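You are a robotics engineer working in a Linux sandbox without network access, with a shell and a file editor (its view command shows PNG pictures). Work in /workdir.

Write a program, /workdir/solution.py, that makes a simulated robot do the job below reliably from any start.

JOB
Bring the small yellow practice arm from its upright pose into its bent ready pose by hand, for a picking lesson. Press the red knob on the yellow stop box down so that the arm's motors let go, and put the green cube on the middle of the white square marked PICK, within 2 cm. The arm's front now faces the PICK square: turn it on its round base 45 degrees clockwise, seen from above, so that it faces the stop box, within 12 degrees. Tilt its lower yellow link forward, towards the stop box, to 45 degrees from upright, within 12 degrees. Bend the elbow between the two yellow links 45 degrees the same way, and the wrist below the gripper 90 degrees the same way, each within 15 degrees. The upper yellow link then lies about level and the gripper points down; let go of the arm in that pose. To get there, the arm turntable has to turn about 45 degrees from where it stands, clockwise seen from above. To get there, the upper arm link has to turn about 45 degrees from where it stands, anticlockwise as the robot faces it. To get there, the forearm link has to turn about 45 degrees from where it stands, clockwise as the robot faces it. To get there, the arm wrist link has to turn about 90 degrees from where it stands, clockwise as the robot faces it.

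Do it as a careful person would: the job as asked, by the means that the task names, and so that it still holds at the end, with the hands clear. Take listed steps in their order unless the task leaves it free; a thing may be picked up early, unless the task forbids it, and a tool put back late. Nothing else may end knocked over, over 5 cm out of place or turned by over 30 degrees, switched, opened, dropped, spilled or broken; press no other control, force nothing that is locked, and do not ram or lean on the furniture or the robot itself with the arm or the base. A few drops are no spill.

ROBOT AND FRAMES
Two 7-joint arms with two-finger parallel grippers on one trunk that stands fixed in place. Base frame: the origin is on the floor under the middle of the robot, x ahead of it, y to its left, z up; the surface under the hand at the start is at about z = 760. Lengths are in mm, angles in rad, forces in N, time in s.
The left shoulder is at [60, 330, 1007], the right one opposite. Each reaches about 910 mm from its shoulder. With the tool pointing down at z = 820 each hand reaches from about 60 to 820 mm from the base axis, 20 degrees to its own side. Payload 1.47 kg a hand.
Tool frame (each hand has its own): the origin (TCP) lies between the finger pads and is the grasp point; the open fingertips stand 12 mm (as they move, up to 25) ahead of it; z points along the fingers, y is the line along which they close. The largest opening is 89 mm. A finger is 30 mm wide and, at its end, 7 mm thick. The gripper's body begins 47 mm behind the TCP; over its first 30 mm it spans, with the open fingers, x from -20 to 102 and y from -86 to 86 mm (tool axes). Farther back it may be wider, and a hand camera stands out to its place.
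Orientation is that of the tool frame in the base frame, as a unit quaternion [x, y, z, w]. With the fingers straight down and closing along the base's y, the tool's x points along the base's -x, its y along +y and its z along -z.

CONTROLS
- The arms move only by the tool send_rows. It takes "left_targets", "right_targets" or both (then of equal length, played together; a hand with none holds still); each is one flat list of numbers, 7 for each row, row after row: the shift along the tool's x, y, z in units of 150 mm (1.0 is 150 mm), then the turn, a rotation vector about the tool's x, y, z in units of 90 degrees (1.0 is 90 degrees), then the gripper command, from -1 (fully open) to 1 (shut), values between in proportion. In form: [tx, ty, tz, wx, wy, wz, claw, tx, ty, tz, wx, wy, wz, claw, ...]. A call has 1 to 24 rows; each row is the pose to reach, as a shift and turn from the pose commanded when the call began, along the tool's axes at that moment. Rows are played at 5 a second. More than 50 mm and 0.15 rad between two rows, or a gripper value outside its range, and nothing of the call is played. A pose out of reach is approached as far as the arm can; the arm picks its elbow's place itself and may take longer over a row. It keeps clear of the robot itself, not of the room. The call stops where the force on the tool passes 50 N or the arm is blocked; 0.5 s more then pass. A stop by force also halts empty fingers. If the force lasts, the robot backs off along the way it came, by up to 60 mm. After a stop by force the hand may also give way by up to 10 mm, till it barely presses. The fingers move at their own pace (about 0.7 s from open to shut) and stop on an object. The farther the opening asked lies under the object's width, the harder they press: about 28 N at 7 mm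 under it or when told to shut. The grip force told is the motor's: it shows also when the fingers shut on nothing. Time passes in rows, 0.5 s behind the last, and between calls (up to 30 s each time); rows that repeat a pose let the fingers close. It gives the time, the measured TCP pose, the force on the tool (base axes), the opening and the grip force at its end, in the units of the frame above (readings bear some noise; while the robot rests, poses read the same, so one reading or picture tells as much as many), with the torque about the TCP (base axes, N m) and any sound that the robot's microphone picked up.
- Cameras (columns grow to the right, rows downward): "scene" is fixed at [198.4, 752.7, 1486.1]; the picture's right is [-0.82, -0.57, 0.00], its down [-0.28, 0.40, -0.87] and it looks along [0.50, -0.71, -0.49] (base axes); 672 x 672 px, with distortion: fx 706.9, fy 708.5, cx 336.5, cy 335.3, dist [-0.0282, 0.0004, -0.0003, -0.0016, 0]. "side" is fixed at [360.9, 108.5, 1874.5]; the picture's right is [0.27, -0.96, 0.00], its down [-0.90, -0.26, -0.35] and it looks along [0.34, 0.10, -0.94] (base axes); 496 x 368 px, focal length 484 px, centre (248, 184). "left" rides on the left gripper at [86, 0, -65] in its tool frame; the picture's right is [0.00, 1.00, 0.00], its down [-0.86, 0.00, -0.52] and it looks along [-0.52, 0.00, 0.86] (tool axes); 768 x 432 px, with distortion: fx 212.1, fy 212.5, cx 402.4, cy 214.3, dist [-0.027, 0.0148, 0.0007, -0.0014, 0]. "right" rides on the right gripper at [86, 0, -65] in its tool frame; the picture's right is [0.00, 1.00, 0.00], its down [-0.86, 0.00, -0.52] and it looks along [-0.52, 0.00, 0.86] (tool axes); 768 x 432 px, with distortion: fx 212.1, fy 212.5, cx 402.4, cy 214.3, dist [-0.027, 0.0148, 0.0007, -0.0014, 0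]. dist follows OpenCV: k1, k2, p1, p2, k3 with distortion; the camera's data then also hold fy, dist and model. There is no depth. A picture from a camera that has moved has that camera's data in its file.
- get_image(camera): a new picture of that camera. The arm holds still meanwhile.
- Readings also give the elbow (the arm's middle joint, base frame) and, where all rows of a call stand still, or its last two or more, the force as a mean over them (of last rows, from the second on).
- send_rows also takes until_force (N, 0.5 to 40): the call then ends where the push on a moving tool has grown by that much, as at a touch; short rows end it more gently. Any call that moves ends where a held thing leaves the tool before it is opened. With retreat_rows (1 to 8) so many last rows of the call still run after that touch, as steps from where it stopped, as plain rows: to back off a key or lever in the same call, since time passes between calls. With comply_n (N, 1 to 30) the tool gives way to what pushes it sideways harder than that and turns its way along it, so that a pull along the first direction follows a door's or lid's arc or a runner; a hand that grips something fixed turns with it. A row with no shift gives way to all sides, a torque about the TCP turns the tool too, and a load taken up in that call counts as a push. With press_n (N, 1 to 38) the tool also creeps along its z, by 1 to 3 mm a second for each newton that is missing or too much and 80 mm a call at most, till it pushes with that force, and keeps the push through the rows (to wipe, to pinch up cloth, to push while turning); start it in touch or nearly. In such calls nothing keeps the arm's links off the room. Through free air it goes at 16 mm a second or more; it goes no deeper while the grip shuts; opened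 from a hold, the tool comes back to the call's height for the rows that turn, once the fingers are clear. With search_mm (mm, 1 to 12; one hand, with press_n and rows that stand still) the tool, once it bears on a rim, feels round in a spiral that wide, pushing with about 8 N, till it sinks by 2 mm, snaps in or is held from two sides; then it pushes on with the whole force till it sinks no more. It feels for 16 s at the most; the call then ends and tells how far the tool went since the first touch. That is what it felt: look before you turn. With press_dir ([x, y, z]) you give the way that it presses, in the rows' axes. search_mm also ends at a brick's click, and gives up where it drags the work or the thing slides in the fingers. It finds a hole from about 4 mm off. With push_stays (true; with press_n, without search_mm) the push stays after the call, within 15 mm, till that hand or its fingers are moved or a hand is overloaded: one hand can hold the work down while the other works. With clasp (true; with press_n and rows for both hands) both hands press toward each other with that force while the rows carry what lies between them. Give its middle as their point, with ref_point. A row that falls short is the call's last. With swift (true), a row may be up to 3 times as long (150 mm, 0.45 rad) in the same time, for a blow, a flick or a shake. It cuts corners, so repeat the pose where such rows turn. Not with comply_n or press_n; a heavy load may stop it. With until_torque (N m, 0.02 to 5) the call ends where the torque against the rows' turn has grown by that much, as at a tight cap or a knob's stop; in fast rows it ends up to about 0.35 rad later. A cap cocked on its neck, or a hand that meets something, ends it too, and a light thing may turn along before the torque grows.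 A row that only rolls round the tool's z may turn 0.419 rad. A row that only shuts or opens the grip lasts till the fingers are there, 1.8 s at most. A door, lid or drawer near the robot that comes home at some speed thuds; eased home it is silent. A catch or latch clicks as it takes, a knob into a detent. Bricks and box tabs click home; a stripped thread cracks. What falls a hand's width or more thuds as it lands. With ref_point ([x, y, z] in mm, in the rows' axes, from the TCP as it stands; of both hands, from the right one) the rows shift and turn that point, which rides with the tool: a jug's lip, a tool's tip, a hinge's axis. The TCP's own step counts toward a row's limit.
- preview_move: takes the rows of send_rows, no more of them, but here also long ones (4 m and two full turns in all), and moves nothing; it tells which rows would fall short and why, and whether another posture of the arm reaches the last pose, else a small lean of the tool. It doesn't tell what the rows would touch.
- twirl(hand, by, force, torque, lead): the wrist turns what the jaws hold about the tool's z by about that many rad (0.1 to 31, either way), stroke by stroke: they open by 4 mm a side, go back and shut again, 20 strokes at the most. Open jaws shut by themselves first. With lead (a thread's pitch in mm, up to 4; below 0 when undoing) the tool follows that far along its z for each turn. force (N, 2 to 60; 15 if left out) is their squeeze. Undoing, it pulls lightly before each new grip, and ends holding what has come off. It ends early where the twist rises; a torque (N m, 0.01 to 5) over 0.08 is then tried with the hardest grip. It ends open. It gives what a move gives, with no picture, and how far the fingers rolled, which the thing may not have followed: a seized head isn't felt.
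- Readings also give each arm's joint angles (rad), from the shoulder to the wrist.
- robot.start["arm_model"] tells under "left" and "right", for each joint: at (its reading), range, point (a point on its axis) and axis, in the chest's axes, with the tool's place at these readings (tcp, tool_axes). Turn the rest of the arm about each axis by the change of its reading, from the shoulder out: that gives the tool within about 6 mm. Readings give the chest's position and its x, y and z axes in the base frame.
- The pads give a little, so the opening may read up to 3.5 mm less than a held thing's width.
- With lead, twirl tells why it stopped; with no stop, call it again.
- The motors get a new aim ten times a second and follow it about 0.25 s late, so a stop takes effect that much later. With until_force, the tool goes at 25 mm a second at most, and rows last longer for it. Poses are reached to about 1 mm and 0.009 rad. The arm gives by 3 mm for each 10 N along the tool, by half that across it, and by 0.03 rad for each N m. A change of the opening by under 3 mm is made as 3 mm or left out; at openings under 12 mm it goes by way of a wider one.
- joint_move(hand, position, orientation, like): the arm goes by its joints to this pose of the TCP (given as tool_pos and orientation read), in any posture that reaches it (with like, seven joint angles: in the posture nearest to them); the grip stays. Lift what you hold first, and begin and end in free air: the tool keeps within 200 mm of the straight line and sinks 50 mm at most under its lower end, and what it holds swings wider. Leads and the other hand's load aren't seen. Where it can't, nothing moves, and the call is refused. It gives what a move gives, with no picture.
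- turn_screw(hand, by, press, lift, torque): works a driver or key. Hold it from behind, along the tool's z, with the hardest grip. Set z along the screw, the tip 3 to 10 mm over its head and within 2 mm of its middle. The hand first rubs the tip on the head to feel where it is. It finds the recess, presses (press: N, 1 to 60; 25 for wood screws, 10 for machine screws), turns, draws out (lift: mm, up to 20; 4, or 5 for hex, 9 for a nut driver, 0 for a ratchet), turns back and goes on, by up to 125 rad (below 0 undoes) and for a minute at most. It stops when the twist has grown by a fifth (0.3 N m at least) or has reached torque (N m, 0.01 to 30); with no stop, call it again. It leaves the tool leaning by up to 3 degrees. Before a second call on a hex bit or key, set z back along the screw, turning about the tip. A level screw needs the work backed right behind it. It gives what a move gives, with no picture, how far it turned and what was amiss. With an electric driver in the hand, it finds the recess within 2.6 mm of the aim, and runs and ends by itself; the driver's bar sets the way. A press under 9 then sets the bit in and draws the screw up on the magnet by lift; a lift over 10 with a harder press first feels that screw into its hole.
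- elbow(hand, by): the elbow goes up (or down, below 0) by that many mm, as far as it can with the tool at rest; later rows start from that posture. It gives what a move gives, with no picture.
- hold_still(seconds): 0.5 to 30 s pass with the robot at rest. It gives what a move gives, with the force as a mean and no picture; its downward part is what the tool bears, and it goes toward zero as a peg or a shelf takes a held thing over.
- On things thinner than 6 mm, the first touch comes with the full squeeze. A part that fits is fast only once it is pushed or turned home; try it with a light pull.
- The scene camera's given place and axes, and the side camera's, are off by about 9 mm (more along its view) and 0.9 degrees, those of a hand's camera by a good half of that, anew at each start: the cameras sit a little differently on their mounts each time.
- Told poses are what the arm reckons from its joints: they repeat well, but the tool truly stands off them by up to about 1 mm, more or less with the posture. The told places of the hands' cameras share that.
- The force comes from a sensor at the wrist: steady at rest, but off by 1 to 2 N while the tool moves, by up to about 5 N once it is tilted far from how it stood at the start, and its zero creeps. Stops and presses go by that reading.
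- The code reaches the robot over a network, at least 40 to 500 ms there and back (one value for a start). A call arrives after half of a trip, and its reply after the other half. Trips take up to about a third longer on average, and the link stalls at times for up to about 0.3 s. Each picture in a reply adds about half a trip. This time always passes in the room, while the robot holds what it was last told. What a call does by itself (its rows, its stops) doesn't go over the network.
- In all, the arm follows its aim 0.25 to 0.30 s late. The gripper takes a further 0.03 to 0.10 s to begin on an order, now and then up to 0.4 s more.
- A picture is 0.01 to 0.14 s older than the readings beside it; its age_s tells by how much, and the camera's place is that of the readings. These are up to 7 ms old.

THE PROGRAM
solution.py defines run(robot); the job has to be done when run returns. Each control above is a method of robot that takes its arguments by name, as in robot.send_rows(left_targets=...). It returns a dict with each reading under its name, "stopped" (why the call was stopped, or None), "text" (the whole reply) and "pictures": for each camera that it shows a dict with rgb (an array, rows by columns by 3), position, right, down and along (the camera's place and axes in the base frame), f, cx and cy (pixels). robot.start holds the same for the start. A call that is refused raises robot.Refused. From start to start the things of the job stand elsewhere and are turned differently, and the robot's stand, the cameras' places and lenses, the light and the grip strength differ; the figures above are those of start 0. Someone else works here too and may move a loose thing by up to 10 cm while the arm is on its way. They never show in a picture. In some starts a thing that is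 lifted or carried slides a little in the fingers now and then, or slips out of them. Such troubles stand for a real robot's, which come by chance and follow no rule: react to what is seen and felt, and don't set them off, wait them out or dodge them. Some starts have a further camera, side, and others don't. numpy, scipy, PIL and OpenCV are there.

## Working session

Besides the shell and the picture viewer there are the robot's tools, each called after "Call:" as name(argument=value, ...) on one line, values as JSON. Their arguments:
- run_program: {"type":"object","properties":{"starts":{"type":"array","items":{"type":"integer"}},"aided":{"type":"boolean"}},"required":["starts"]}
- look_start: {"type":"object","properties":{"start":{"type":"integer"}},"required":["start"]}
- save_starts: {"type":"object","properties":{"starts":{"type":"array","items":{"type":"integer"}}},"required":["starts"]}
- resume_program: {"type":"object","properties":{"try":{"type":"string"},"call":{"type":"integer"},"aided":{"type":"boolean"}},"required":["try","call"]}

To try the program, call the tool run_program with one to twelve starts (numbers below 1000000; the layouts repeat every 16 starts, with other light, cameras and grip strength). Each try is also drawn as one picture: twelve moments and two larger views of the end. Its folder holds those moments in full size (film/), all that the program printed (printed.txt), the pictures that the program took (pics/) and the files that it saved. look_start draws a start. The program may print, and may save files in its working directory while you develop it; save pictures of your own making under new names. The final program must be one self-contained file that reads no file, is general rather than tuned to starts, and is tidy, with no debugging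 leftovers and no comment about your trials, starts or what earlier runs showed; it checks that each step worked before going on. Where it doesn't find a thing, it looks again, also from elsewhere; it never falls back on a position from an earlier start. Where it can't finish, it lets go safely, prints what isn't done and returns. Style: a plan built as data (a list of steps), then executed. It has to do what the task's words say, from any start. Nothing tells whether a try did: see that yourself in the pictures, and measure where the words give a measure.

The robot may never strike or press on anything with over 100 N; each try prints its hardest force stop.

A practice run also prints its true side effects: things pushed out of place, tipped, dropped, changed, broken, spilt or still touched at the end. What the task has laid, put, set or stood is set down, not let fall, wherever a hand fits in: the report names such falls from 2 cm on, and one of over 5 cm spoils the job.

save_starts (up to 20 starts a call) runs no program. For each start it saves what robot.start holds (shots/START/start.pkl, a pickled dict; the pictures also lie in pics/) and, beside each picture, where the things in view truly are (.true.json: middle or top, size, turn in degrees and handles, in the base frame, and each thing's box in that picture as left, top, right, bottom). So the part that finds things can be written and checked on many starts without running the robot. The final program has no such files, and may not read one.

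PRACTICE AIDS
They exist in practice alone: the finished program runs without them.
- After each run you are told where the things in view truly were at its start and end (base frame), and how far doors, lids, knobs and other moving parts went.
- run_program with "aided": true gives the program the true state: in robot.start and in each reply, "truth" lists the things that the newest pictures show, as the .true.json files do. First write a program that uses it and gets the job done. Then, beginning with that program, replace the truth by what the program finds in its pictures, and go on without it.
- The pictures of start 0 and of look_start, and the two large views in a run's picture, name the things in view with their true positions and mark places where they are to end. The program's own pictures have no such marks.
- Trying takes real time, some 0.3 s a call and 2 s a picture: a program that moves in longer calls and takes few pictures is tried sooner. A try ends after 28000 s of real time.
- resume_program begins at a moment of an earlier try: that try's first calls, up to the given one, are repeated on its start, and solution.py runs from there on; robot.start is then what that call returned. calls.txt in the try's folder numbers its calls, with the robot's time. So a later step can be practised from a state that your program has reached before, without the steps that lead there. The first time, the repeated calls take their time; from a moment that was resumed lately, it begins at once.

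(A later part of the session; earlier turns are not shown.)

View /workdir/view/scenes0.png

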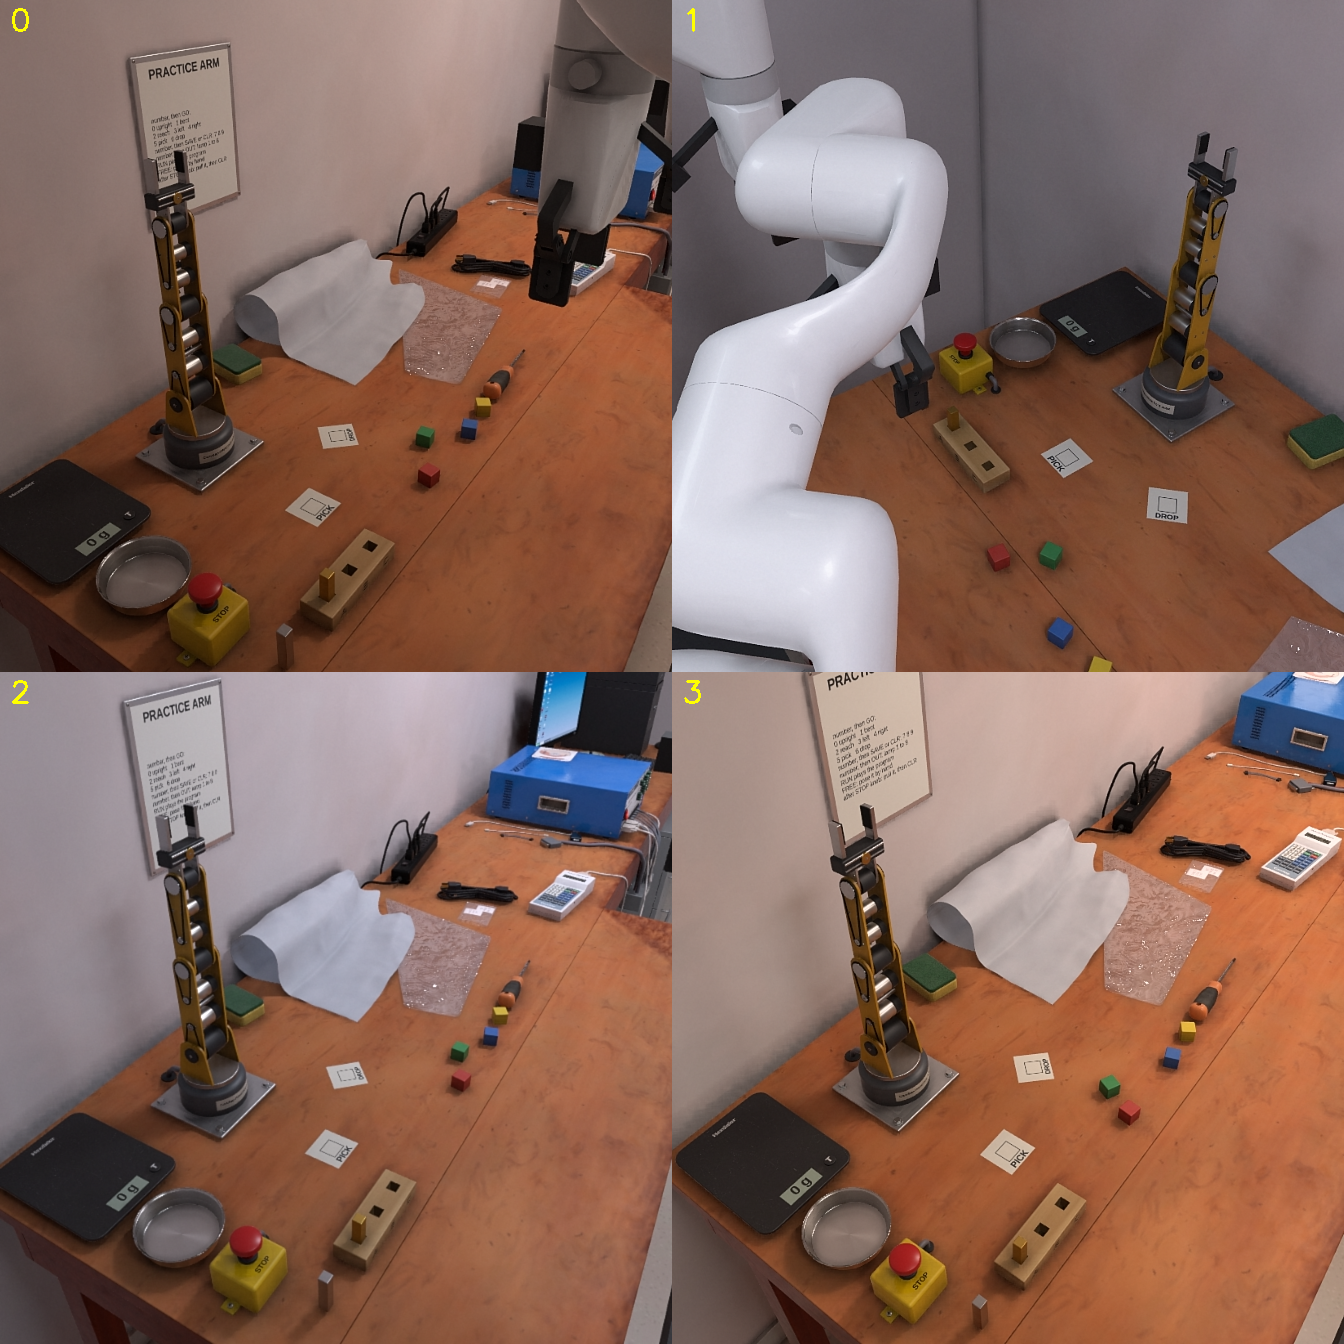

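View /workdir/view/scenes1.png

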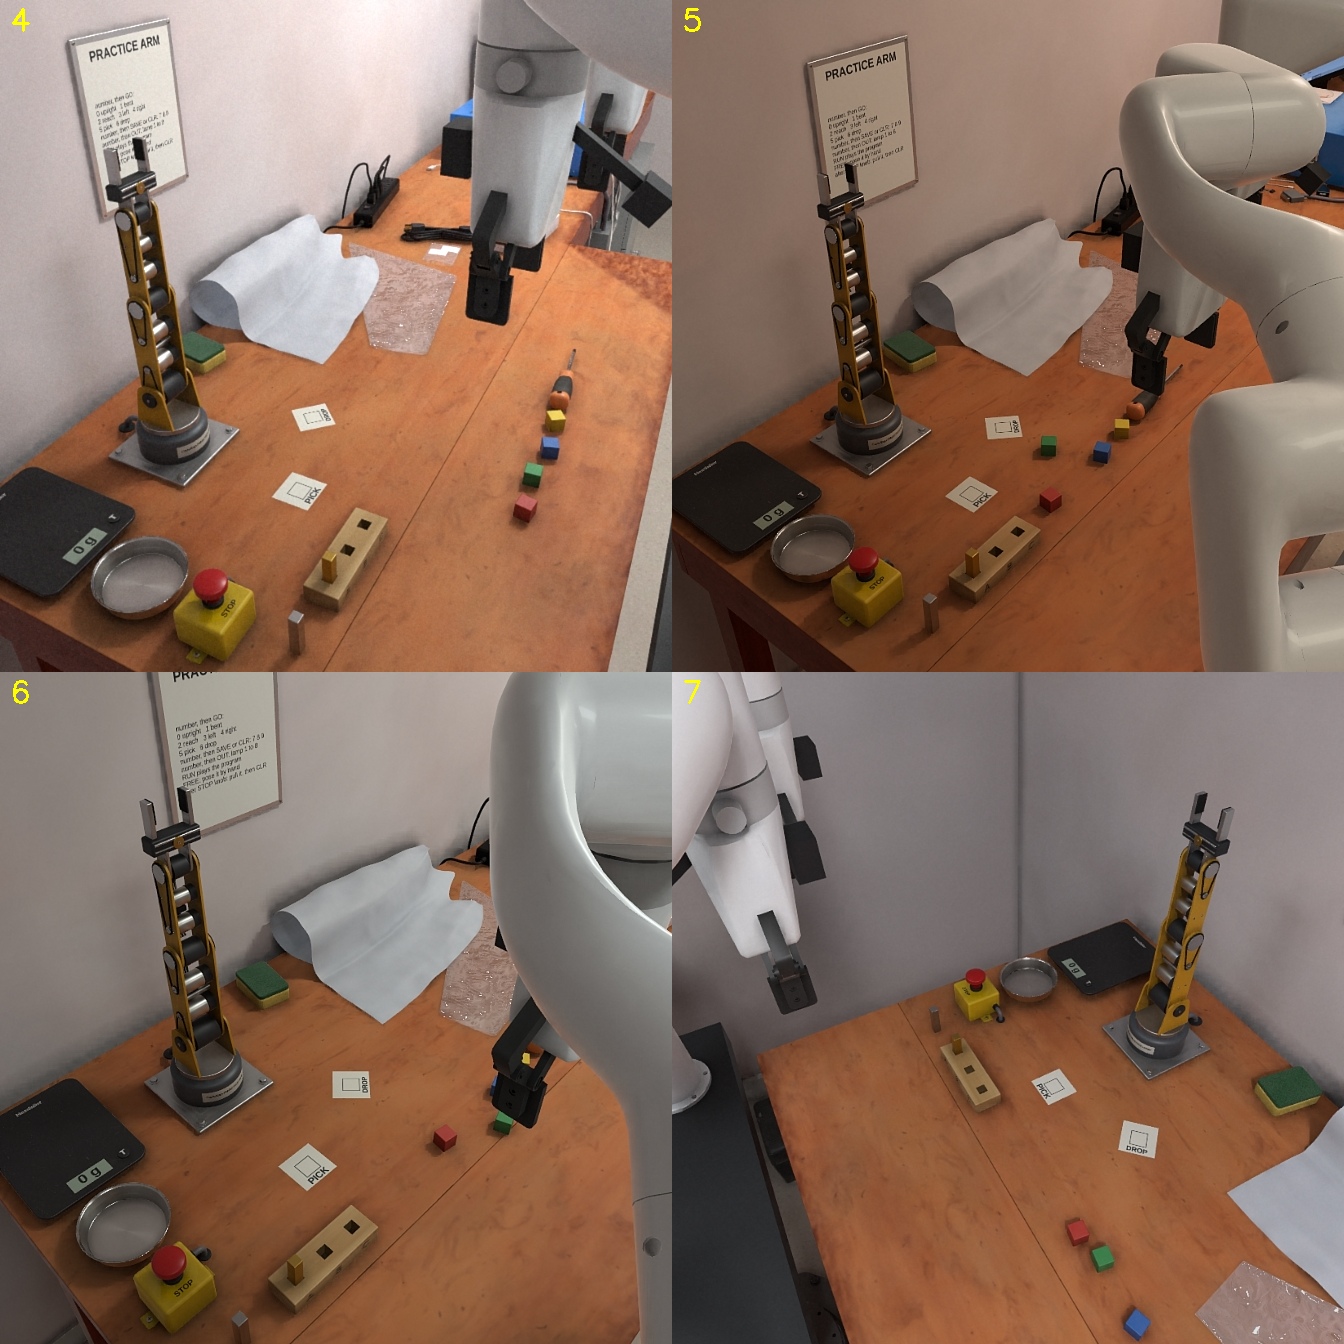

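View /workdir/view/scenes2.png

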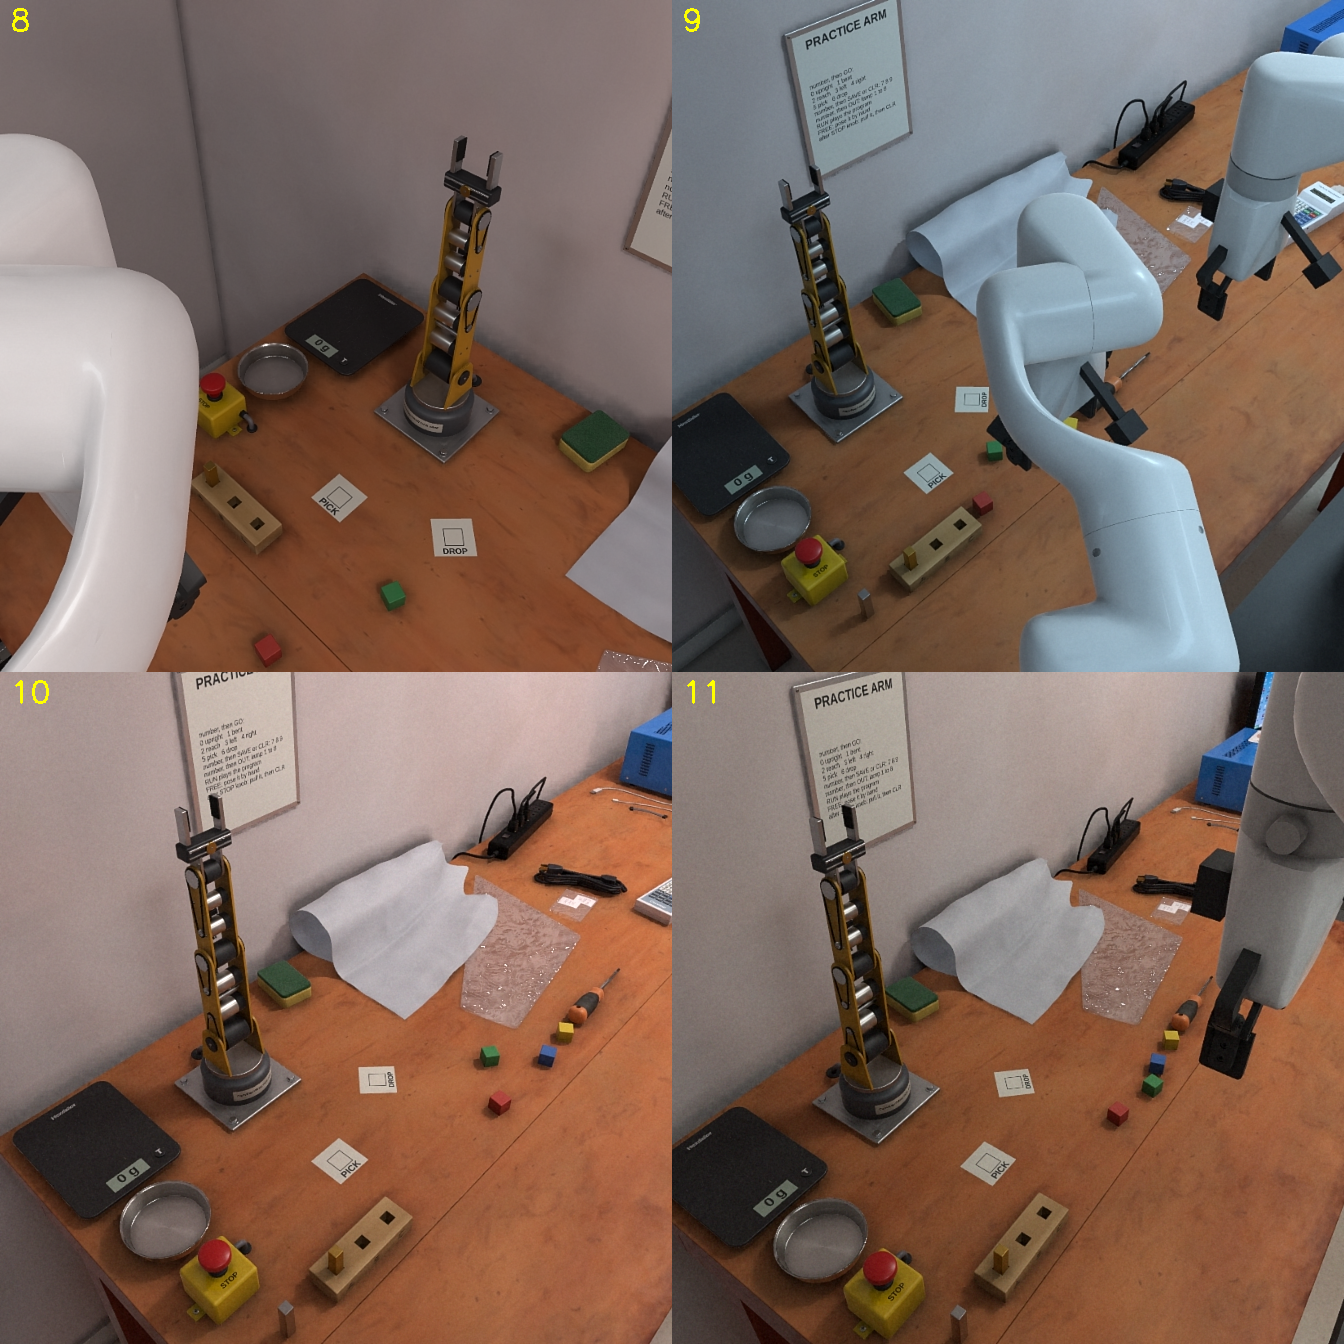

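View /workdir/view/scenes3.png

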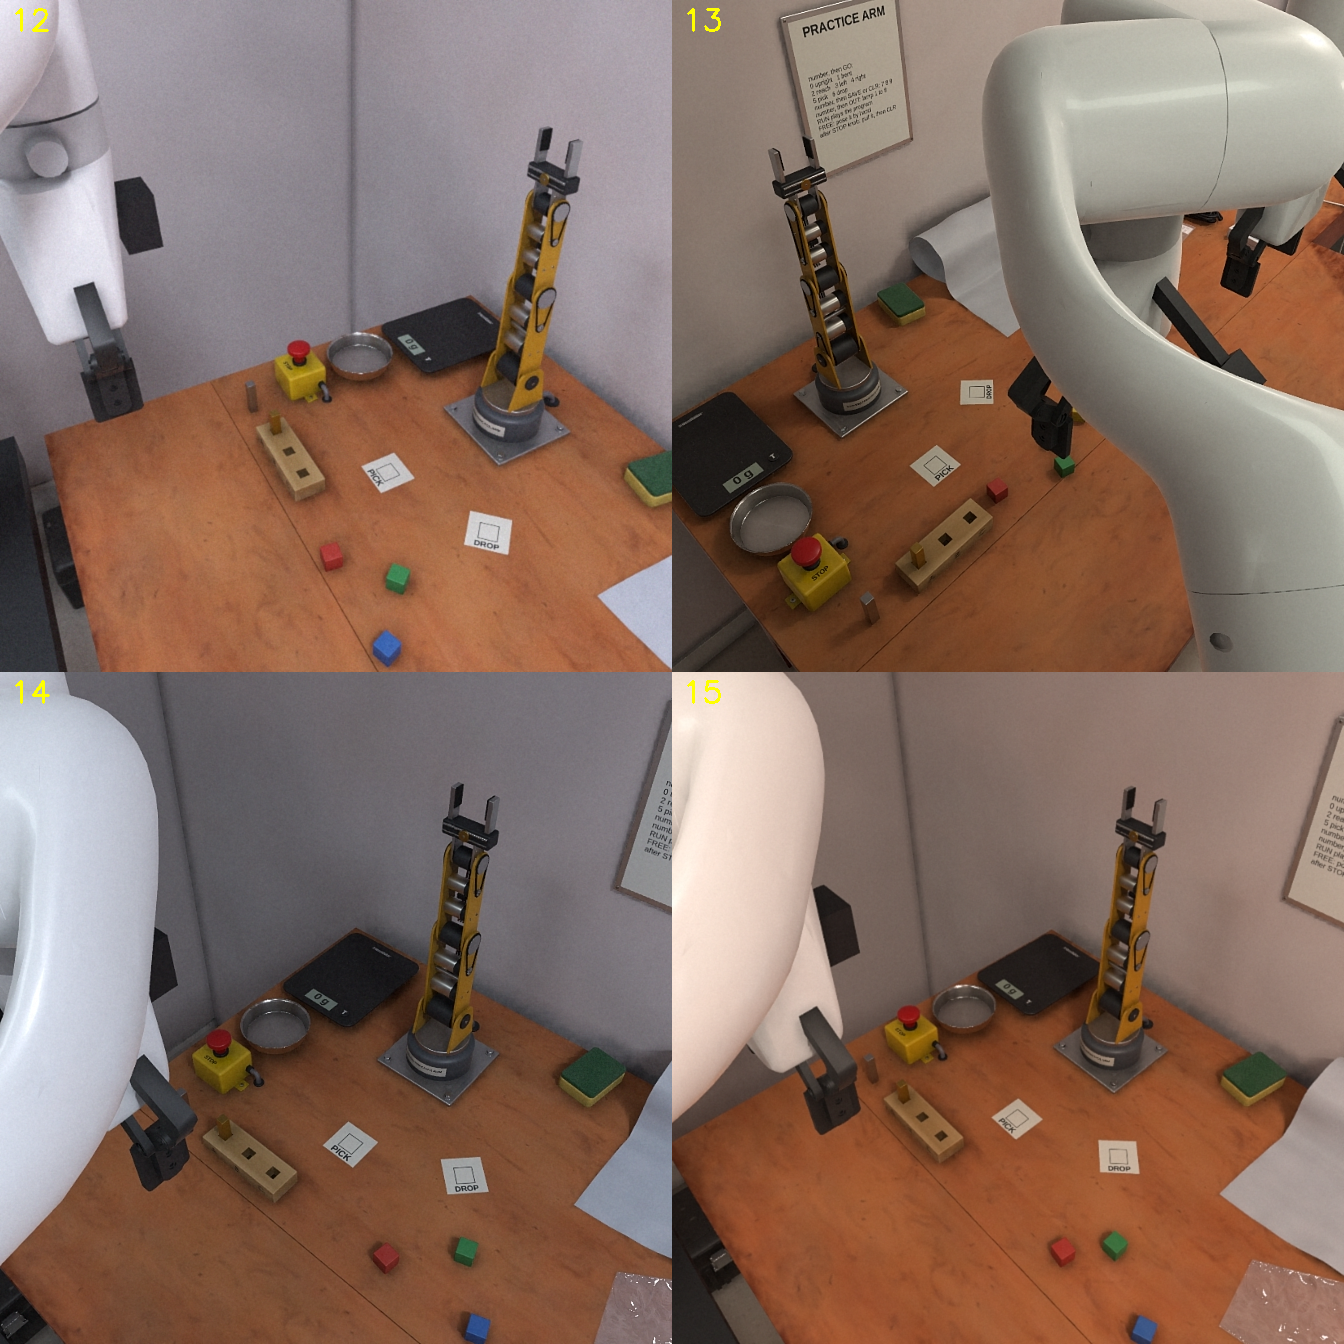

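```bash
cd /workdir && python3 -c "
import pickle,cv2,numpy as np,json
ims=[]
for s in (4,12,6,8):
    d=pickle.load(open(f'shots/{s}/start.pkl','rb'))
    im=d['pictures']['scene']['rgb'][:,:,::-1].copy()
    j=json.load(open(f'shots/{s}/pics/000_scene.true.json'))
    B=np.array([t['box'] for t in j['things'] if 'arm' in t['name']])
    x0,y0=B[:,0].min()-25,B[:,1].min()-45; 
    c=im[y0:y0+370,max(x0,0):max(x0,0)+140]
    c=cv2.resize(c,None,fx=3,fy=3,interpolation=cv2.INTER_CUBIC)
    c=np.clip(255*(c/255.)**0.7,0,255).astype(np.uint8)
    ims.append(c)
cv2.imwrite('view/armzoom.png',np.hstack(ims))
"
```

```text
(no output)
```

View /workdir/view/armzoom.png

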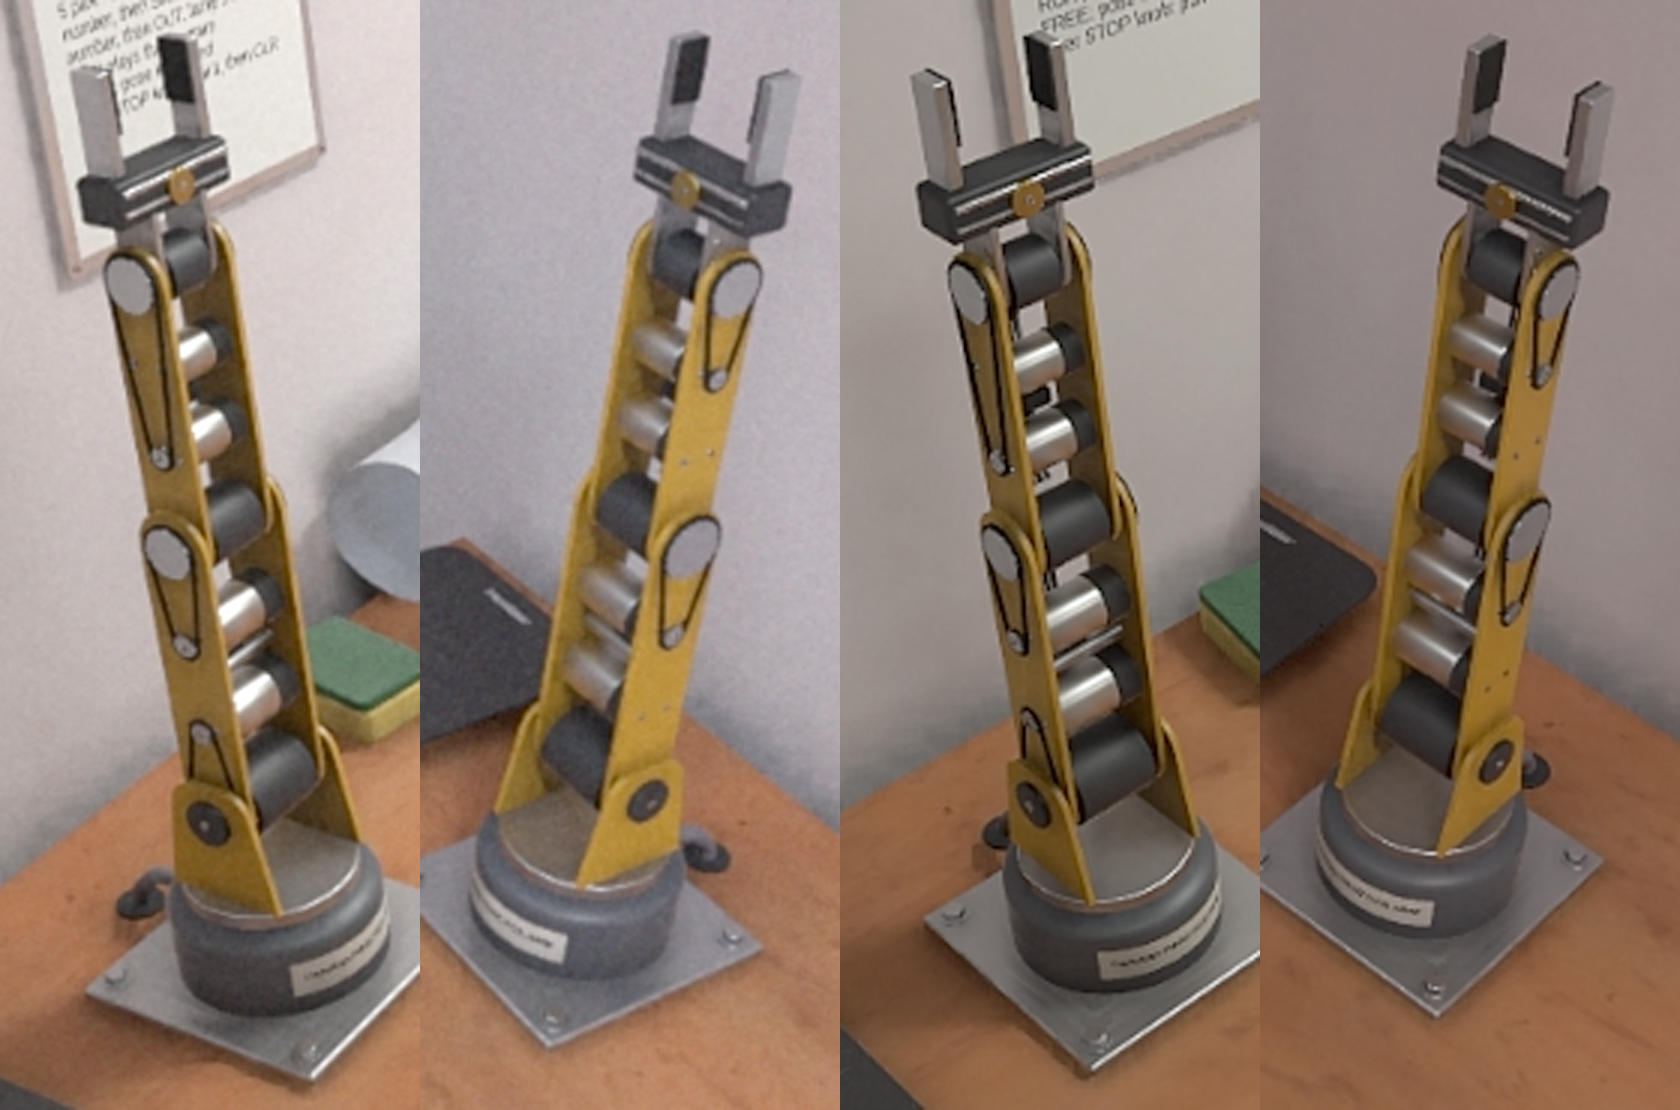

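```bash
mkdir -p /workdir/dev && cd /workdir/dev && cat > kin.py <<'EOF'
import numpy as np, pickle
from scipy.spatial.transform import Rotation as Rot
from scipy.optimize import least_squares
def rot(axis, a):
    axis=np.asarray(axis,float); return Rot.from_rotvec(axis/np.linalg.norm(axis)*a).as_matrix()
class Kin:
    def __init__(s,start,hand):
        m=start['arm_model'][hand]
        C=np.array(start['chest axes']).T; c=np.array(start['chest position'])
        s.at=np.array(m['at']); s.rng=np.array(m['range'])
        s.pt=np.array(m['point'])@C.T+c; s.ax=np.array(m['axis'])@C.T
        s.ax/=np.linalg.norm(s.ax,axis=1)[:,None]
        s.tcp=C@np.array(m['tcp'])+c; s.R=Rot.from_matrix(C@np.array(m['tool_axes']).T).as_matrix()
    def fk(s,q,full=False):
        R=np.eye(3); t=np.zeros(3); P=[];A=[]
        for i in range(7):
            P.append(R@s.pt[i]+t); A.append(R@s.ax[i])
            Ri=rot(s.ax[i],q[i]-s.at[i])
            t=t+R@(s.pt[i]-Ri@s.pt[i]); R=R@Ri
        p=R@s.tcp+t
        if full: return p,R@s.R,np.array(P),np.array(A)
        return p,R@s.R
    def ik(s,p,R,q0,iters=100,margin=0.05):
        q=np.array(q0,float)
        for _ in range(iters):
            pp,RR,P,A=s.fk(q,True)
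            e=np.r_[p-pp,200*Rot.from_matrix(R@RR.T).as_rotvec()]
            if np.linalg.norm(e)<0.05: break
            J=np.vstack([np.cross(A,pp-P).T,200*A.T])
            dq=J.T@np.linalg.solve(J@J.T+25*np.eye(6),e)
            dq*=min(1,0.2/np.abs(dq).max())
            q=np.clip(q+dq,s.rng[:,0]+margin,s.rng[:,1]-margin)
        return q,np.linalg.norm(e)
def tool(z,x):
    z=np.array(z,float);z/=np.linalg.norm(z);x=np.array(x,float);x-=z*(x@z);x/=np.linalg.norm(x)
    return np.c_[x,np.cross(z,x),z]
def load(s): return pickle.load(open(f'/workdir/shots/{s}/start.pkl','rb'))
EOF
python3 -c "
from kin import *
np.set_printoptions(precision=3,suppress=True,linewidth=160)
d=load(0);k=Kin(d,'left')
for s in (1,2,5):
    e=load(s);p,R=k.fk(e['left_joint angles']);print(p,e['left_tool_pos'])
p,R,P,A=k.fk(np.zeros(7),True);print(p,R,P,A)
k=Kin(d,'right');p,R,P,A=k.fk(np.zeros(7),True);print(p,R,P,A)
"

```

```text
[ 321.843  224.134 1273.866] [321.4, 223.8, 1274.0]
[ 249.909  199.215 1315.912] [249.9, 200.0, 1316.2]
[ 277.609  160.889 1250.612] [277.6, 160.9, 1250.5]
[ -40.862  329.794 1889.155] [[-1. -0.  0.]
 [ 0. -1. -0.]
 [ 0. -0.  1.]] [[  60.166  329.788 1006.9  ]
 [  60.166  329.788 1006.9  ]
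 [  60.184  329.809 1299.917]
 [ 112.652  329.789 1299.931]
 [  35.184  329.792 1642.392]
 [  35.184  329.792 1642.392]
 [ -40.858  329.788 1739.355]] [[ 0.  0. -1.]
 [ 0.  1.  0.]
 [-0. -0. -1.]
 [ 0.  1.  0.]
 [ 0.  0. -1.]
 [ 0.  1.  0.]
 [-0.  0. -1.]]
[ -41.02  -330.179 1889.229] [[-1. -0.  0.]
 [ 0. -1.  0.]
 [ 0.  0.  1.]] [[  60.034 -330.212 1006.9  ]
 [  60.034 -330.212 1006.9  ]
 [  60.031 -330.246 1299.891]
 [ 112.541 -330.262 1299.888]
 [  35.025 -330.213 1642.377]
 [  35.025 -330.213 1642.377]
 [ -41.017 -330.189 1739.429]] [[0. 0. 1.]
 [0. 1. 0.]
 [0. 0. 1.]
 [0. 1. 0.]
 [0. 0. 1.]
 [0. 1. 0.]
 [0. 0. 1.]]
```

```bash
cd /workdir/dev && cat > lib0.py <<'EOF'
import numpy as np, pickle, time
from scipy.spatial.transform import Rotation as Rot
np.set_printoptions(precision=2,suppress=True,linewidth=170)
def rot(axis, a):
    axis=np.asarray(axis,float); return Rot.from_rotvec(axis/np.linalg.norm(axis)*a).as_matrix()
def tool(z,x):
    z=np.array(z,float);z/=np.linalg.norm(z);x=np.array(x,float);x-=z*(x@z);x/=np.linalg.norm(x)
    return np.c_[x,np.cross(z,x),z]
rad=np.radians
def claw(w): return float(np.clip(1-2*w/89.,-1,1))
class Hand:
    def __init__(s,robot,name,width=89):
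        s.robot=robot;s.n=name;s.take(robot.start);s.sync();s.g=claw(width)
    def take(s,r):
        s.r=r;s.mp=np.array(r[s.n+'_tool_pos']);s.mR=Rot.from_quat(r[s.n+'_orientation']).as_matrix()
        s.F=np.array(r[s.n+'_wrist_force']);s.T=np.array(r[s.n+'_ft_torque']);s.w=r[s.n+'_grip_width'];s.q=np.array(r[s.n+'_joint angles'])
    def sync(s): s.p=s.mp.copy();s.R=s.mR.copy()
    def dense(s,poses,step,astep):
        out=[];p,R=s.p,s.R
        for p1,R1 in poses:
            p1=np.array(p1,float);rv=Rot.from_matrix(R.T@R1).as_rotvec()
            n=max(1,int(np.ceil(max(np.linalg.norm(p1-p)/step,np.linalg.norm(rv)/astep))))
            out+=[(p+(p1-p)*i/n,R@Rot.from_rotvec(rv*i/n).as_matrix()) for i in range(1,n+1)]
            p,R=p1,R1
        return out
    def rows(s,poses):
        return [float(v) for p,R in poses for v in np.r_[s.R.T@(p-s.p)/150,Rot.from_matrix(s.R.T@R).as_rotvec()/(np.pi/2),s.g]]
    def path(s,poses,step=40,astep=0.13,width=None,tag='',**kw):
        if width is not None: s.g=claw(width)
        P=s.dense(poses,step,astep)
        for i in range(0,len(P),24):
            c=P[i:i+24]
            r=s.robot.send_rows(**{s.n+'_targets':s.rows(c)},**kw);s.take(r)
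            if r['stopped'] or kw.get('comply_n') or kw.get('press_n'): s.sync()
            else: s.p,s.R=c[-1]
            if r['stopped']: break
        s.show(tag,P[-1])
        return r
    def show(s,tag,want=None):
        e='' if want is None else f"err {s.mp-want[0]} {np.degrees(Rot.from_matrix(s.mR@want[1].T).as_rotvec())}"
        print(f"[{tag}] t={s.r['time_s']} p={s.mp} {e} F={s.F} T={s.T} w={s.w} gf={s.r[s.n+'_grip_force']} q={s.q} stop={s.r['stopped']}")
    def go(s,p,R=None,**kw): return s.path([(p,s.R if R is None else R)],**kw)
    def grip(s,w,tag='grip'): return s.path([(s.p,s.R)],width=w,tag=tag)
    def jmove(s,p,R,like=None,tag='jm'):
        kw={} if like is None else {'like':[float(v) for v in like]}
        r=s.robot.joint_move(hand=s.n,position=[float(v) for v in p],orientation=[float(v) for v in Rot.from_matrix(R).as_quat()],**kw)
        s.take(r);s.sync();s.show(tag,(np.array(p),R));return r
    def preview(s,poses,step=40,astep=0.13):
        r=s.robot.preview_move(**{s.n+'_targets':s.rows(poses)});print('preview:',r['text']);return r
def truth(r): return {t['name']:t for t in r.get('truth',[])}
def joints(robot):
    r=robot.get_image(camera='side');T=truth(r)
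    print('   joints',{k.split()[-2]+k.split()[-1][:2]:t['now'] for k,t in T.items() if 'now' in t});return T
EOF
cat > e1.py <<'EOF'
def run(robot):
    T=truth(robot.start);print(T.keys())
    L=Hand(robot,'left')
    k=np.array(T['emergency stop knob']['handles'][0]);A=np.array(T['arm turntable']['pivot'])
    D=tool([0,0,-1],[-1,0,0])
    r=L.go(k+[-20,0,160],D,tag='above knob');print(r['text']);print(r.keys(),list(r['pictures']))
    robot.get_image(camera='left')
    L.go(k+[0,0,45],width=0,tag='near')
    r=L.go(k+[0,0,10],step=4,until_force=3,tag='touch');print(r['text'])
    for i in range(6):
        r=L.go(L.p+[0,0,-3],step=1.5,until_force=25,tag='push')
        if 'sound' in r['text'] or 'click' in r['text']: print(r['text'])
        if np.linalg.norm(L.F)>30: break
    L.go(k+[0,0,160],tag='up',width=89)
    joints(robot)
    L.go([600,A[1],950],tag='above pick')
    robot.get_image(camera='left')
    H=tool([1,0,-0.3],[0,0,1])
    L.preview([(np.array([700,A[1],1000]),H)])
    L.go([700,A[1],1000],H,tag='front')
    robot.get_image(camera='left')
    robot.get_image(camera='scene')
    H=tool([1,0,0.3],[0,0,1])
    L.go([780,A[1],1050],H,tag='front2')
    robot.get_image(camera='left')
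    robot.get_image(camera='scene')
    H=tool([1,-0.5,0.2],[0,0,1])
    L.go([780,A[1]+100,1000],H,tag='front3')
    robot.get_image(camera='left')
    robot.get_image(camera='scene')
EOF
cat lib0.py e1.py > ../solution.py
```

```text
(no output)
```

Call:
run_program(starts=[0], aided=true)

```text
start 0: the program ran to its end; ended at 30 s after 25 calls; force stops 0; side effects: none; picture: runs/002_start0/film.png
truly, at the start (base frame, mm): emergency stop knob middle [640.0, 380.0, 836.0], slid to 0.0 (shut 0.0, open 7.0); test cube middle [606.0, -99.0, 772.0], turned -82.0 degrees; pick sticker top [670.0, 130.0, 760.0], turned -90.0 degrees; arm turntable middle [900.0, 130.0, 852.0], turned to 0.0 degrees (shut 0.0, open 90.0); upper arm link middle [900.0, 130.0, 964.0], turned to -0.0 degrees (shut 0.0, open 85.0); forearm link middle [900.0, 130.0, 1100.0], turned to -0.0 degrees (shut 0.0, open 120.0); arm wrist link middle [900.0, 130.0, 1190.0], turned to -0.0 degrees (shut 0.0, open 90.0)
truly, at the end (base frame, mm): emergency stop knob middle [640.0, 380.0, 829.0], slid to 7.0 (shut 0.0, open 7.0); test cube middle [606.0, -99.0, 772.0], turned -82.0 degrees; pick sticker top [670.0, 130.0, 760.0], turned -90.0 degrees; arm turntable middle [900.0, 130.0, 852.0], turned to 0.0 degrees (shut 0.0, open 90.0); upper arm link middle [900.0, 130.0, 964.0], turned to -0.0 degrees (shut 0.0, open 85.0); forearm link middle [900.0, 130.0, 1100.0], turned to -0.0 degrees (shut 0.0, open 120.0); arm wrist link middle [900.0, 130.0, 1190.0], turned to -0.0 degrees (shut 0.0, open 90.0); bench scale tare button middle [864.0, 310.0, 779.0], slid to -0.0 (shut 0.0, open 2.0); left gripper jaw middle [900.0, 157.0, 1229.0], slid to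 0.0 (shut 0.0, open 21.0); steel parts dish middle [758.0, 375.0, 777.0], turned -90.0 degrees; right gripper jaw middle [900.0, 103.0, 1229.0], slid to 0.0 (shut 0.0, open 21.0); brass peg middle [545.0, 270.0, 796.0], turned -90.0 degrees; bench scale middle [950.0, 365.0, 769.0], turned -90.0 degrees; peg block middle [545.0, 220.0, 773.0], turned -90.0 degrees; steel peg middle [540.0, 360.0, 790.0], turned -90.0 degrees; test cube middle [555.0, -17.0, 772.0], turned -99.0 degrees
truly, parts that move: emergency stop knob slides from 0 (shut) to 7 (open) mm: 0 at the start, 0 to 7 on the way, 7 at the end; arm turntable turns from 0 (shut) to 90 (open) degrees: 0 at the start, 0 to 0 on the way, 0 at the end; upper arm link turns from 0 (shut) to 85 (open) degrees: -0 at the start, -0 to -0 on the way, -0 at the end; forearm link turns from 0 (shut) to 120 (open) degrees: -0 at the start, -0 to -0 on the way, -0 at the end; arm wrist link turns from 0 (shut) to 90 (open) degrees: -0 at the start, -0 to -0 on the way, -0 at the end; bench scale tare button slides from 0 (shut) to 2 (open) mm: -0 at the start, -0 to -0 on the way, -0 at the end; left gripper jaw slides from 0 (shut) to 21 (open) mm: 0 at the start, 0 to 0 on the way, 0 at the end; right gripper jaw slides from 0 (shut) to 21 (open) mm: 0 at the start, 0 to 0 on the way, 0 at the end
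, -6.109]
chest position: [0.1, -0.2, 1006.9]
chest axes: [[1.0, 0.0, 0.0], [0.0, 1.0, 0.0], [0.0, 0.0, 1.0]]
stopped in row 6 (left hand): the force on the tool changed by as much as was asked; the commanded pose now lies on the row's line, as far along as the tool got
[push] t=9.2 p=[639.9 380.6 874. ] err [ 0.6 -0.4  2.9] [ 0.   -0.11 -0.  ] F=[-2.4  0.5  5. ] T=[0.01 0.01 0.03] w=0.0 gf=21.6 q=[ 2.29 -0.72 -2.15  1.66 -0.66  1.14 -2.82] stop=None
[push] t=10.2 p=[639.7 380.6 867.2] err [ 0.4 -0.4 -0.9] [-0.11  0.11  0.  ] F=[ 0.1 -0.2  0.1] T=[0.04 0.01 0.01] w=0.0 gf=21.7 q=[ 2.29 -0.73 -2.15  1.66 -0.66  1.13 -2.82] stop=None
[push] t=11.3 p=[640.2 380.5 867.1] err [ 0.9 -0.5  2. ] [ 0.   -0.11 -0.  ] F=[0.1 0.8 3. ] T=[ 0.03 -0.02  0.  ] w=0.0 gf=22.1 q=[ 2.29 -0.73 -2.15  1.66 -0.67  1.13 -2.81] stop=None
[push] t=12.4 p=[640.1 380.5 867.1] err [ 0.8 -0.5  5. ] [ 0.12 -0.23 -0.  ] F=[-2.3  1.2  8.2] T=[ 0.05  0.05 -0.01] w=0.0 gf=21.9 q=[ 2.29 -0.73 -2.15  1.66 -0.67  1.13 -2.81] stop=None
[push] t=13.5 p=[640.1 380.4 867. ] err [ 0.8 -0.6  7.9] [ 0.12 -0.23 -0.  ] F=[-4.8  1.8 13.4] T=[0.02 0.14 0.02] w=0.0 gf=21.7 q=[ 2.29 -0.73 -2.15  1.66 -0.67  1.13 -2.81] stop=None
[push] t=14.7 p=[640.1 380.4 867. ] err [ 0.8 -0.6 10.9] [ 0.23 -0.23 -0.  ] F=[-7.4  2.1 18.6] T=[0.04 0.22 0.  ] w=0.0 gf=22.0 q=[ 2.29 -0.73 -2.15  1.66 -0.67  1.13 -2.81] stop=None
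[up] t=16.1 p=[ 639.5  379.8 1003.4] err [-0.5 -0.2  0.4] [-0.23 -0.23 -0.23] F=[-0.1  0.4 -0.3] T=[-0.04 -0.01 -0.01] w=88.4 gf=0.1 q=[ 2.28 -0.61 -2.04  1.43 -0.55  1.43 -2.9 ] stop=None
   joints {'stopkn': 7.0, 'armtu': 0.0, 'armli': -0.0, 'forearmli': -0.0, 'wristli': -0.0, 'tarebu': -0.0, 'gripperja': 0.0}
[above pick] t=18.4 p=[599.5 130.  950.6] err [-0.5  0.   0.6] [-0.   -0.11 -0.11] F=[ 0.6  0.3 -0.1] T=[-0.03  0.08  0.  ] w=88.4 gf=0.1 q=[ 2.68 -0.62 -2.05  1.58 -0.57  1.29 -2.43] stop=None
preview: every row is in reach
[front] t=25.4 p=[ 698.9  129.3 1000.5] err [-1.1 -0.7  0.5] [-0.07 -0.19 -0.48] F=[ 0.6  0.3 -0.2] T=[-0.01  0.02 -0.03] w=88.4 gf=0.0 q=[ 2.84 -0.93 -1.96  1.9   0.7  -1.21 -1.13] stop=None
[front2] t=27.7 p=[ 778.2  128.6 1050.3] err [-1.8 -1.4  0.3] [ 0.12 -0.13 -0.23] F=[ 0.5  0.1 -0.1] T=[ 0.02  0.   -0.01] w=88.4 gf=0.1 q=[ 3.05 -1.22 -2.22  1.44 -0.02 -1.33 -0.89] stop=None
[front3] t=29.7 p=[ 779.   229.7 1000.3] err [-1.  -0.3  0.3] [-0.12  0.01  0.14] F=[ 0.3  0.1 -0.2] T=[-0.01 -0.02 -0.03] w=88.4 gf=0.2 q=[ 2.52 -1.2  -2.27  1.7  -0.76 -0.93 -0.33] stop=None
```

```bash
cd /workdir/runs/002_start0 && ls . pics film && head -c 3800 printed.txt; cat calls.txt | cut -c1-150 | head -30
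```

```text
.:
calls.txt
film
film.png
pics
printed.txt
solution.py

film:
00_0s.png
01_6s.png
02_6s.png
03_11s.png
04_18s.png
05_24s.png
06_24s.png
07_26s.png
08_28s.png
09_30s.png
10_30s.png
11_30s.png

pics:
000_left.json
000_left.png
000_right.json
000_right.png
000_scene.json
000_scene.png
000_side.json
000_side.png
002_left.json
002_left.png
014_side.json
014_side.png
017_left.json
017_left.png
022_left.json
022_left.png
023_scene.json
023_scene.png
025_left.json
025_left.png
026_scene.json
026_scene.png
028_left.json
028_left.png
029_scene.json
029_scene.png
dict_keys(['emergency stop knob', 'test cube', 'pick sticker', 'arm turntable', 'upper arm link', 'forearm link', 'arm wrist link'])
[above knob] t=4.0 p=[ 619.9  380.  1004.2] err [-0.1  0.   1.2] [0. 0. 0.] F=[0.1 0.  0. ] T=[0.01 0.01 0.  ] w=88.8 gf=0.0 q=[ 2.19 -0.55 -1.99  1.53 -0.5   1.39 -2.91] stop=None
time_s: 4.0
left_tool_pos: [619.9, 380.0, 1004.2]
left_orientation: [0.0, 1.0, 0.0, 0.0]
left_wrist_force: [0.1, 0.0, 0.0]
left_ft_torque: [0.01, 0.01, 0.0]
left_grip_width: 88.8
left_grip_force: 0.0
left_joint angles: [2.189, -0.546, -1.993, 1.534, -0.503, 1.389, -2.909]
left_elbow: [198.1, 440.8, 1246.0]
right_tool_pos: [307.5, -90.1, 1251.2]
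right_orientation: [0.0, 1.0, 0.0, 0.0]
right_wrist_force: [0.1, 0.1, 0.0]
right_ft_torque: [-0.02, 0.0, 0.0]
right_grip_width: 88.8
right_grip_force: 0.0
right_joint angles: [0.693, -0.257, 0.058, 1.463, 0.016, 1.936, -2.388]
right_elbow: [39.8, -343.0, 1303.9]
left joints allow a turn about the tool's z of: [0.349, -6.283]
chest position: [0.1, -0.2, 1006.9]
chest axes: [[1.0, 0.0, 0.0], [0.0, 1.0, 0.0], [0.0, 0.0, 1.0]]
dict_keys(['stopped', 'text', 'time_s', 'left_tool_pos', 'left_orientation', 'left_wrist_force', 'left_ft_torque', 'left_grip_width', 'left_grip_force', 'left_joint angles', 'left_elbow', 'right_tool_pos', 'right_orientation', 'right_wrist_force', 'right_ft_torque', 'right_grip_width', 'right_grip_force', 'right_joint angles', 'right_elbow', "left joints allow a turn about the tool's z of", 'chest position', 'chest axes', 'truth', 'pictures']) []
[near] t=6.3 p=[639.2 380.5 888.1] err [-0.8  0.5  0.1] [0.11 0.23 0.23] F=[-0.1  0.1  0.2] T=[ 0.   -0.02  0.01] w=0.0 gf=22.7 q=[ 2.28 -0.69 -2.14  1.64 -0.63  1.17 -2.84] stop=None
[touch] t=8.1 p=[639.3 381.  874.1] err [-0.7  1.  21.1] [0.11 0.23 0.23] F=[-0.1  0.   0.7] T=[ 0.03 -0.01  0.01] w=0.0 gf=22.3 q=[ 2.28 -0.72 -2.15  1.66 -0.65  1.14 -2.83] stop=stopped in row 6 (left hand): the force on the tool changed by as much as was asked; the commanded pose now lies on the row's line, as far along as the tool got
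time_s: 8.1
left_tool_pos: [639.3, 381.0, 874.1]
left_orientation: [-0.002, 1.0, 0.001, -0.002]
left_wrist_force: [-0.1, 0.0, 0.7]
left_ft_torque: [0.03, -0.01, 0.01]
left_grip_width: 0.0
left_grip_force: 22.3
left_joint angles: [2.283, -0.717, -2.145, 1.655, -0.653, 1.143, -2.826]
left_elbow: [232.9, 463.0, 1209.1]
right_tool_pos: [307.5, -90.1, 1251.2]
right_orientation: [0.0, 1.0, 0.0, 0.0]
right_wrist_force: [0.0, 0.2, 0.1]
right_ft_torque: [-0.04, 0.0, 0.0]
right_grip_width: 88.8
right_grip_force: 0.0
right_joint angles: [0.693, -0.257, 0.058, 1.463, 0.016, 1.936, -2.388]
right_elbow: [39.8, -343.0, 1303.9]
left joints allow a turn about the tool's z of: [0.349, -6.109]
chest position: [0.1, -0.2, 1006.9]
chest axes: [[1.0, 0.0, 0.0], [0.0, 1.0, 0.0], [0.0, 0.0, 1.0]]
stopped in row 6 (left hand): the force on the tool changed by as much as was asked; the commanded pose now lies on the row's line, as far along as the tool got
[push] t=9.2 p=[639.9 380.6 874. ] err [ 0.6 -0.4  2.9] [ 0.   -0.11 -0.  ] F=[-2.4  0.5  5. ] T=[0.01 0.01 0.03] w=0.0 gf=21.6 q=[ 2.29 -0.72 -2.15  1.66 -0.66  1.14 -2.82] stop=None
[push] t=10.2 p=[639.7 380.6 867.2] err [ 0.4 -0.4 -0.9] [-0.11  0.11  0.  ] F=[ 0.1 -0.2  0.1] T=[0.04 0.01 0.01] w=0.0 gf=21.7 q=[ 2.29 -0.73 -2.15  1.66 -0.66  1.13 -2.82] stop=None
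[push] t=11.3 p=[640.2 380.5 867.1] err [ 0.9 -0.5  2. ] [ 0.   -0.11 -0.  ] F=[0.1 0.8 3. ] T=[ 0.03 -0.02  0.  ] w=0.0 gf=22.1 q=[ 2.29 -0.73 -2.15  1.66 -0.67  1.13 -2.81] stop=None
[push] t=12.4 p=[640.1 380.5 867.1] err [ 0.8 -0.5  5. ] [ 0.12 -0.23 -0.  ] F=[-2.3  1.2  8.2] T=[ 0.05  0.05 -0.01] w=0.0 gf=21.9 q=[ 2.29 -0.73 -2.15  1.66 -0.67  1.13 -2.81] stop=None
[push] t=13.5 p=[640.1 380.4 867. ] err [ 0.8 -0.1 4.0 s send_rows
2 4.1 s get_image
3 6.3 s send_rows
4 8.1 s send_rows
5 9.2 s send_rows
6 10.2 s send_rows
7 11.3 s send_rows
8 12.4 s send_rows
9 13.5 s send_rows
10 14.7 s send_rows
11 16.1 s send_rows
12 16.3 s get_image
13 18.4 s send_rows
14 18.6 s get_image
15 18.8 s preview_move
16 24.3 s send_rows
17 25.4 s send_rows
18 25.5 s get_image
19 25.7 s get_image
20 27.7 s send_rows
21 27.8 s get_image
22 28.0 s get_image
23 29.7 s send_rows
24 29.9 s get_image
25 30.1 s get_image
```

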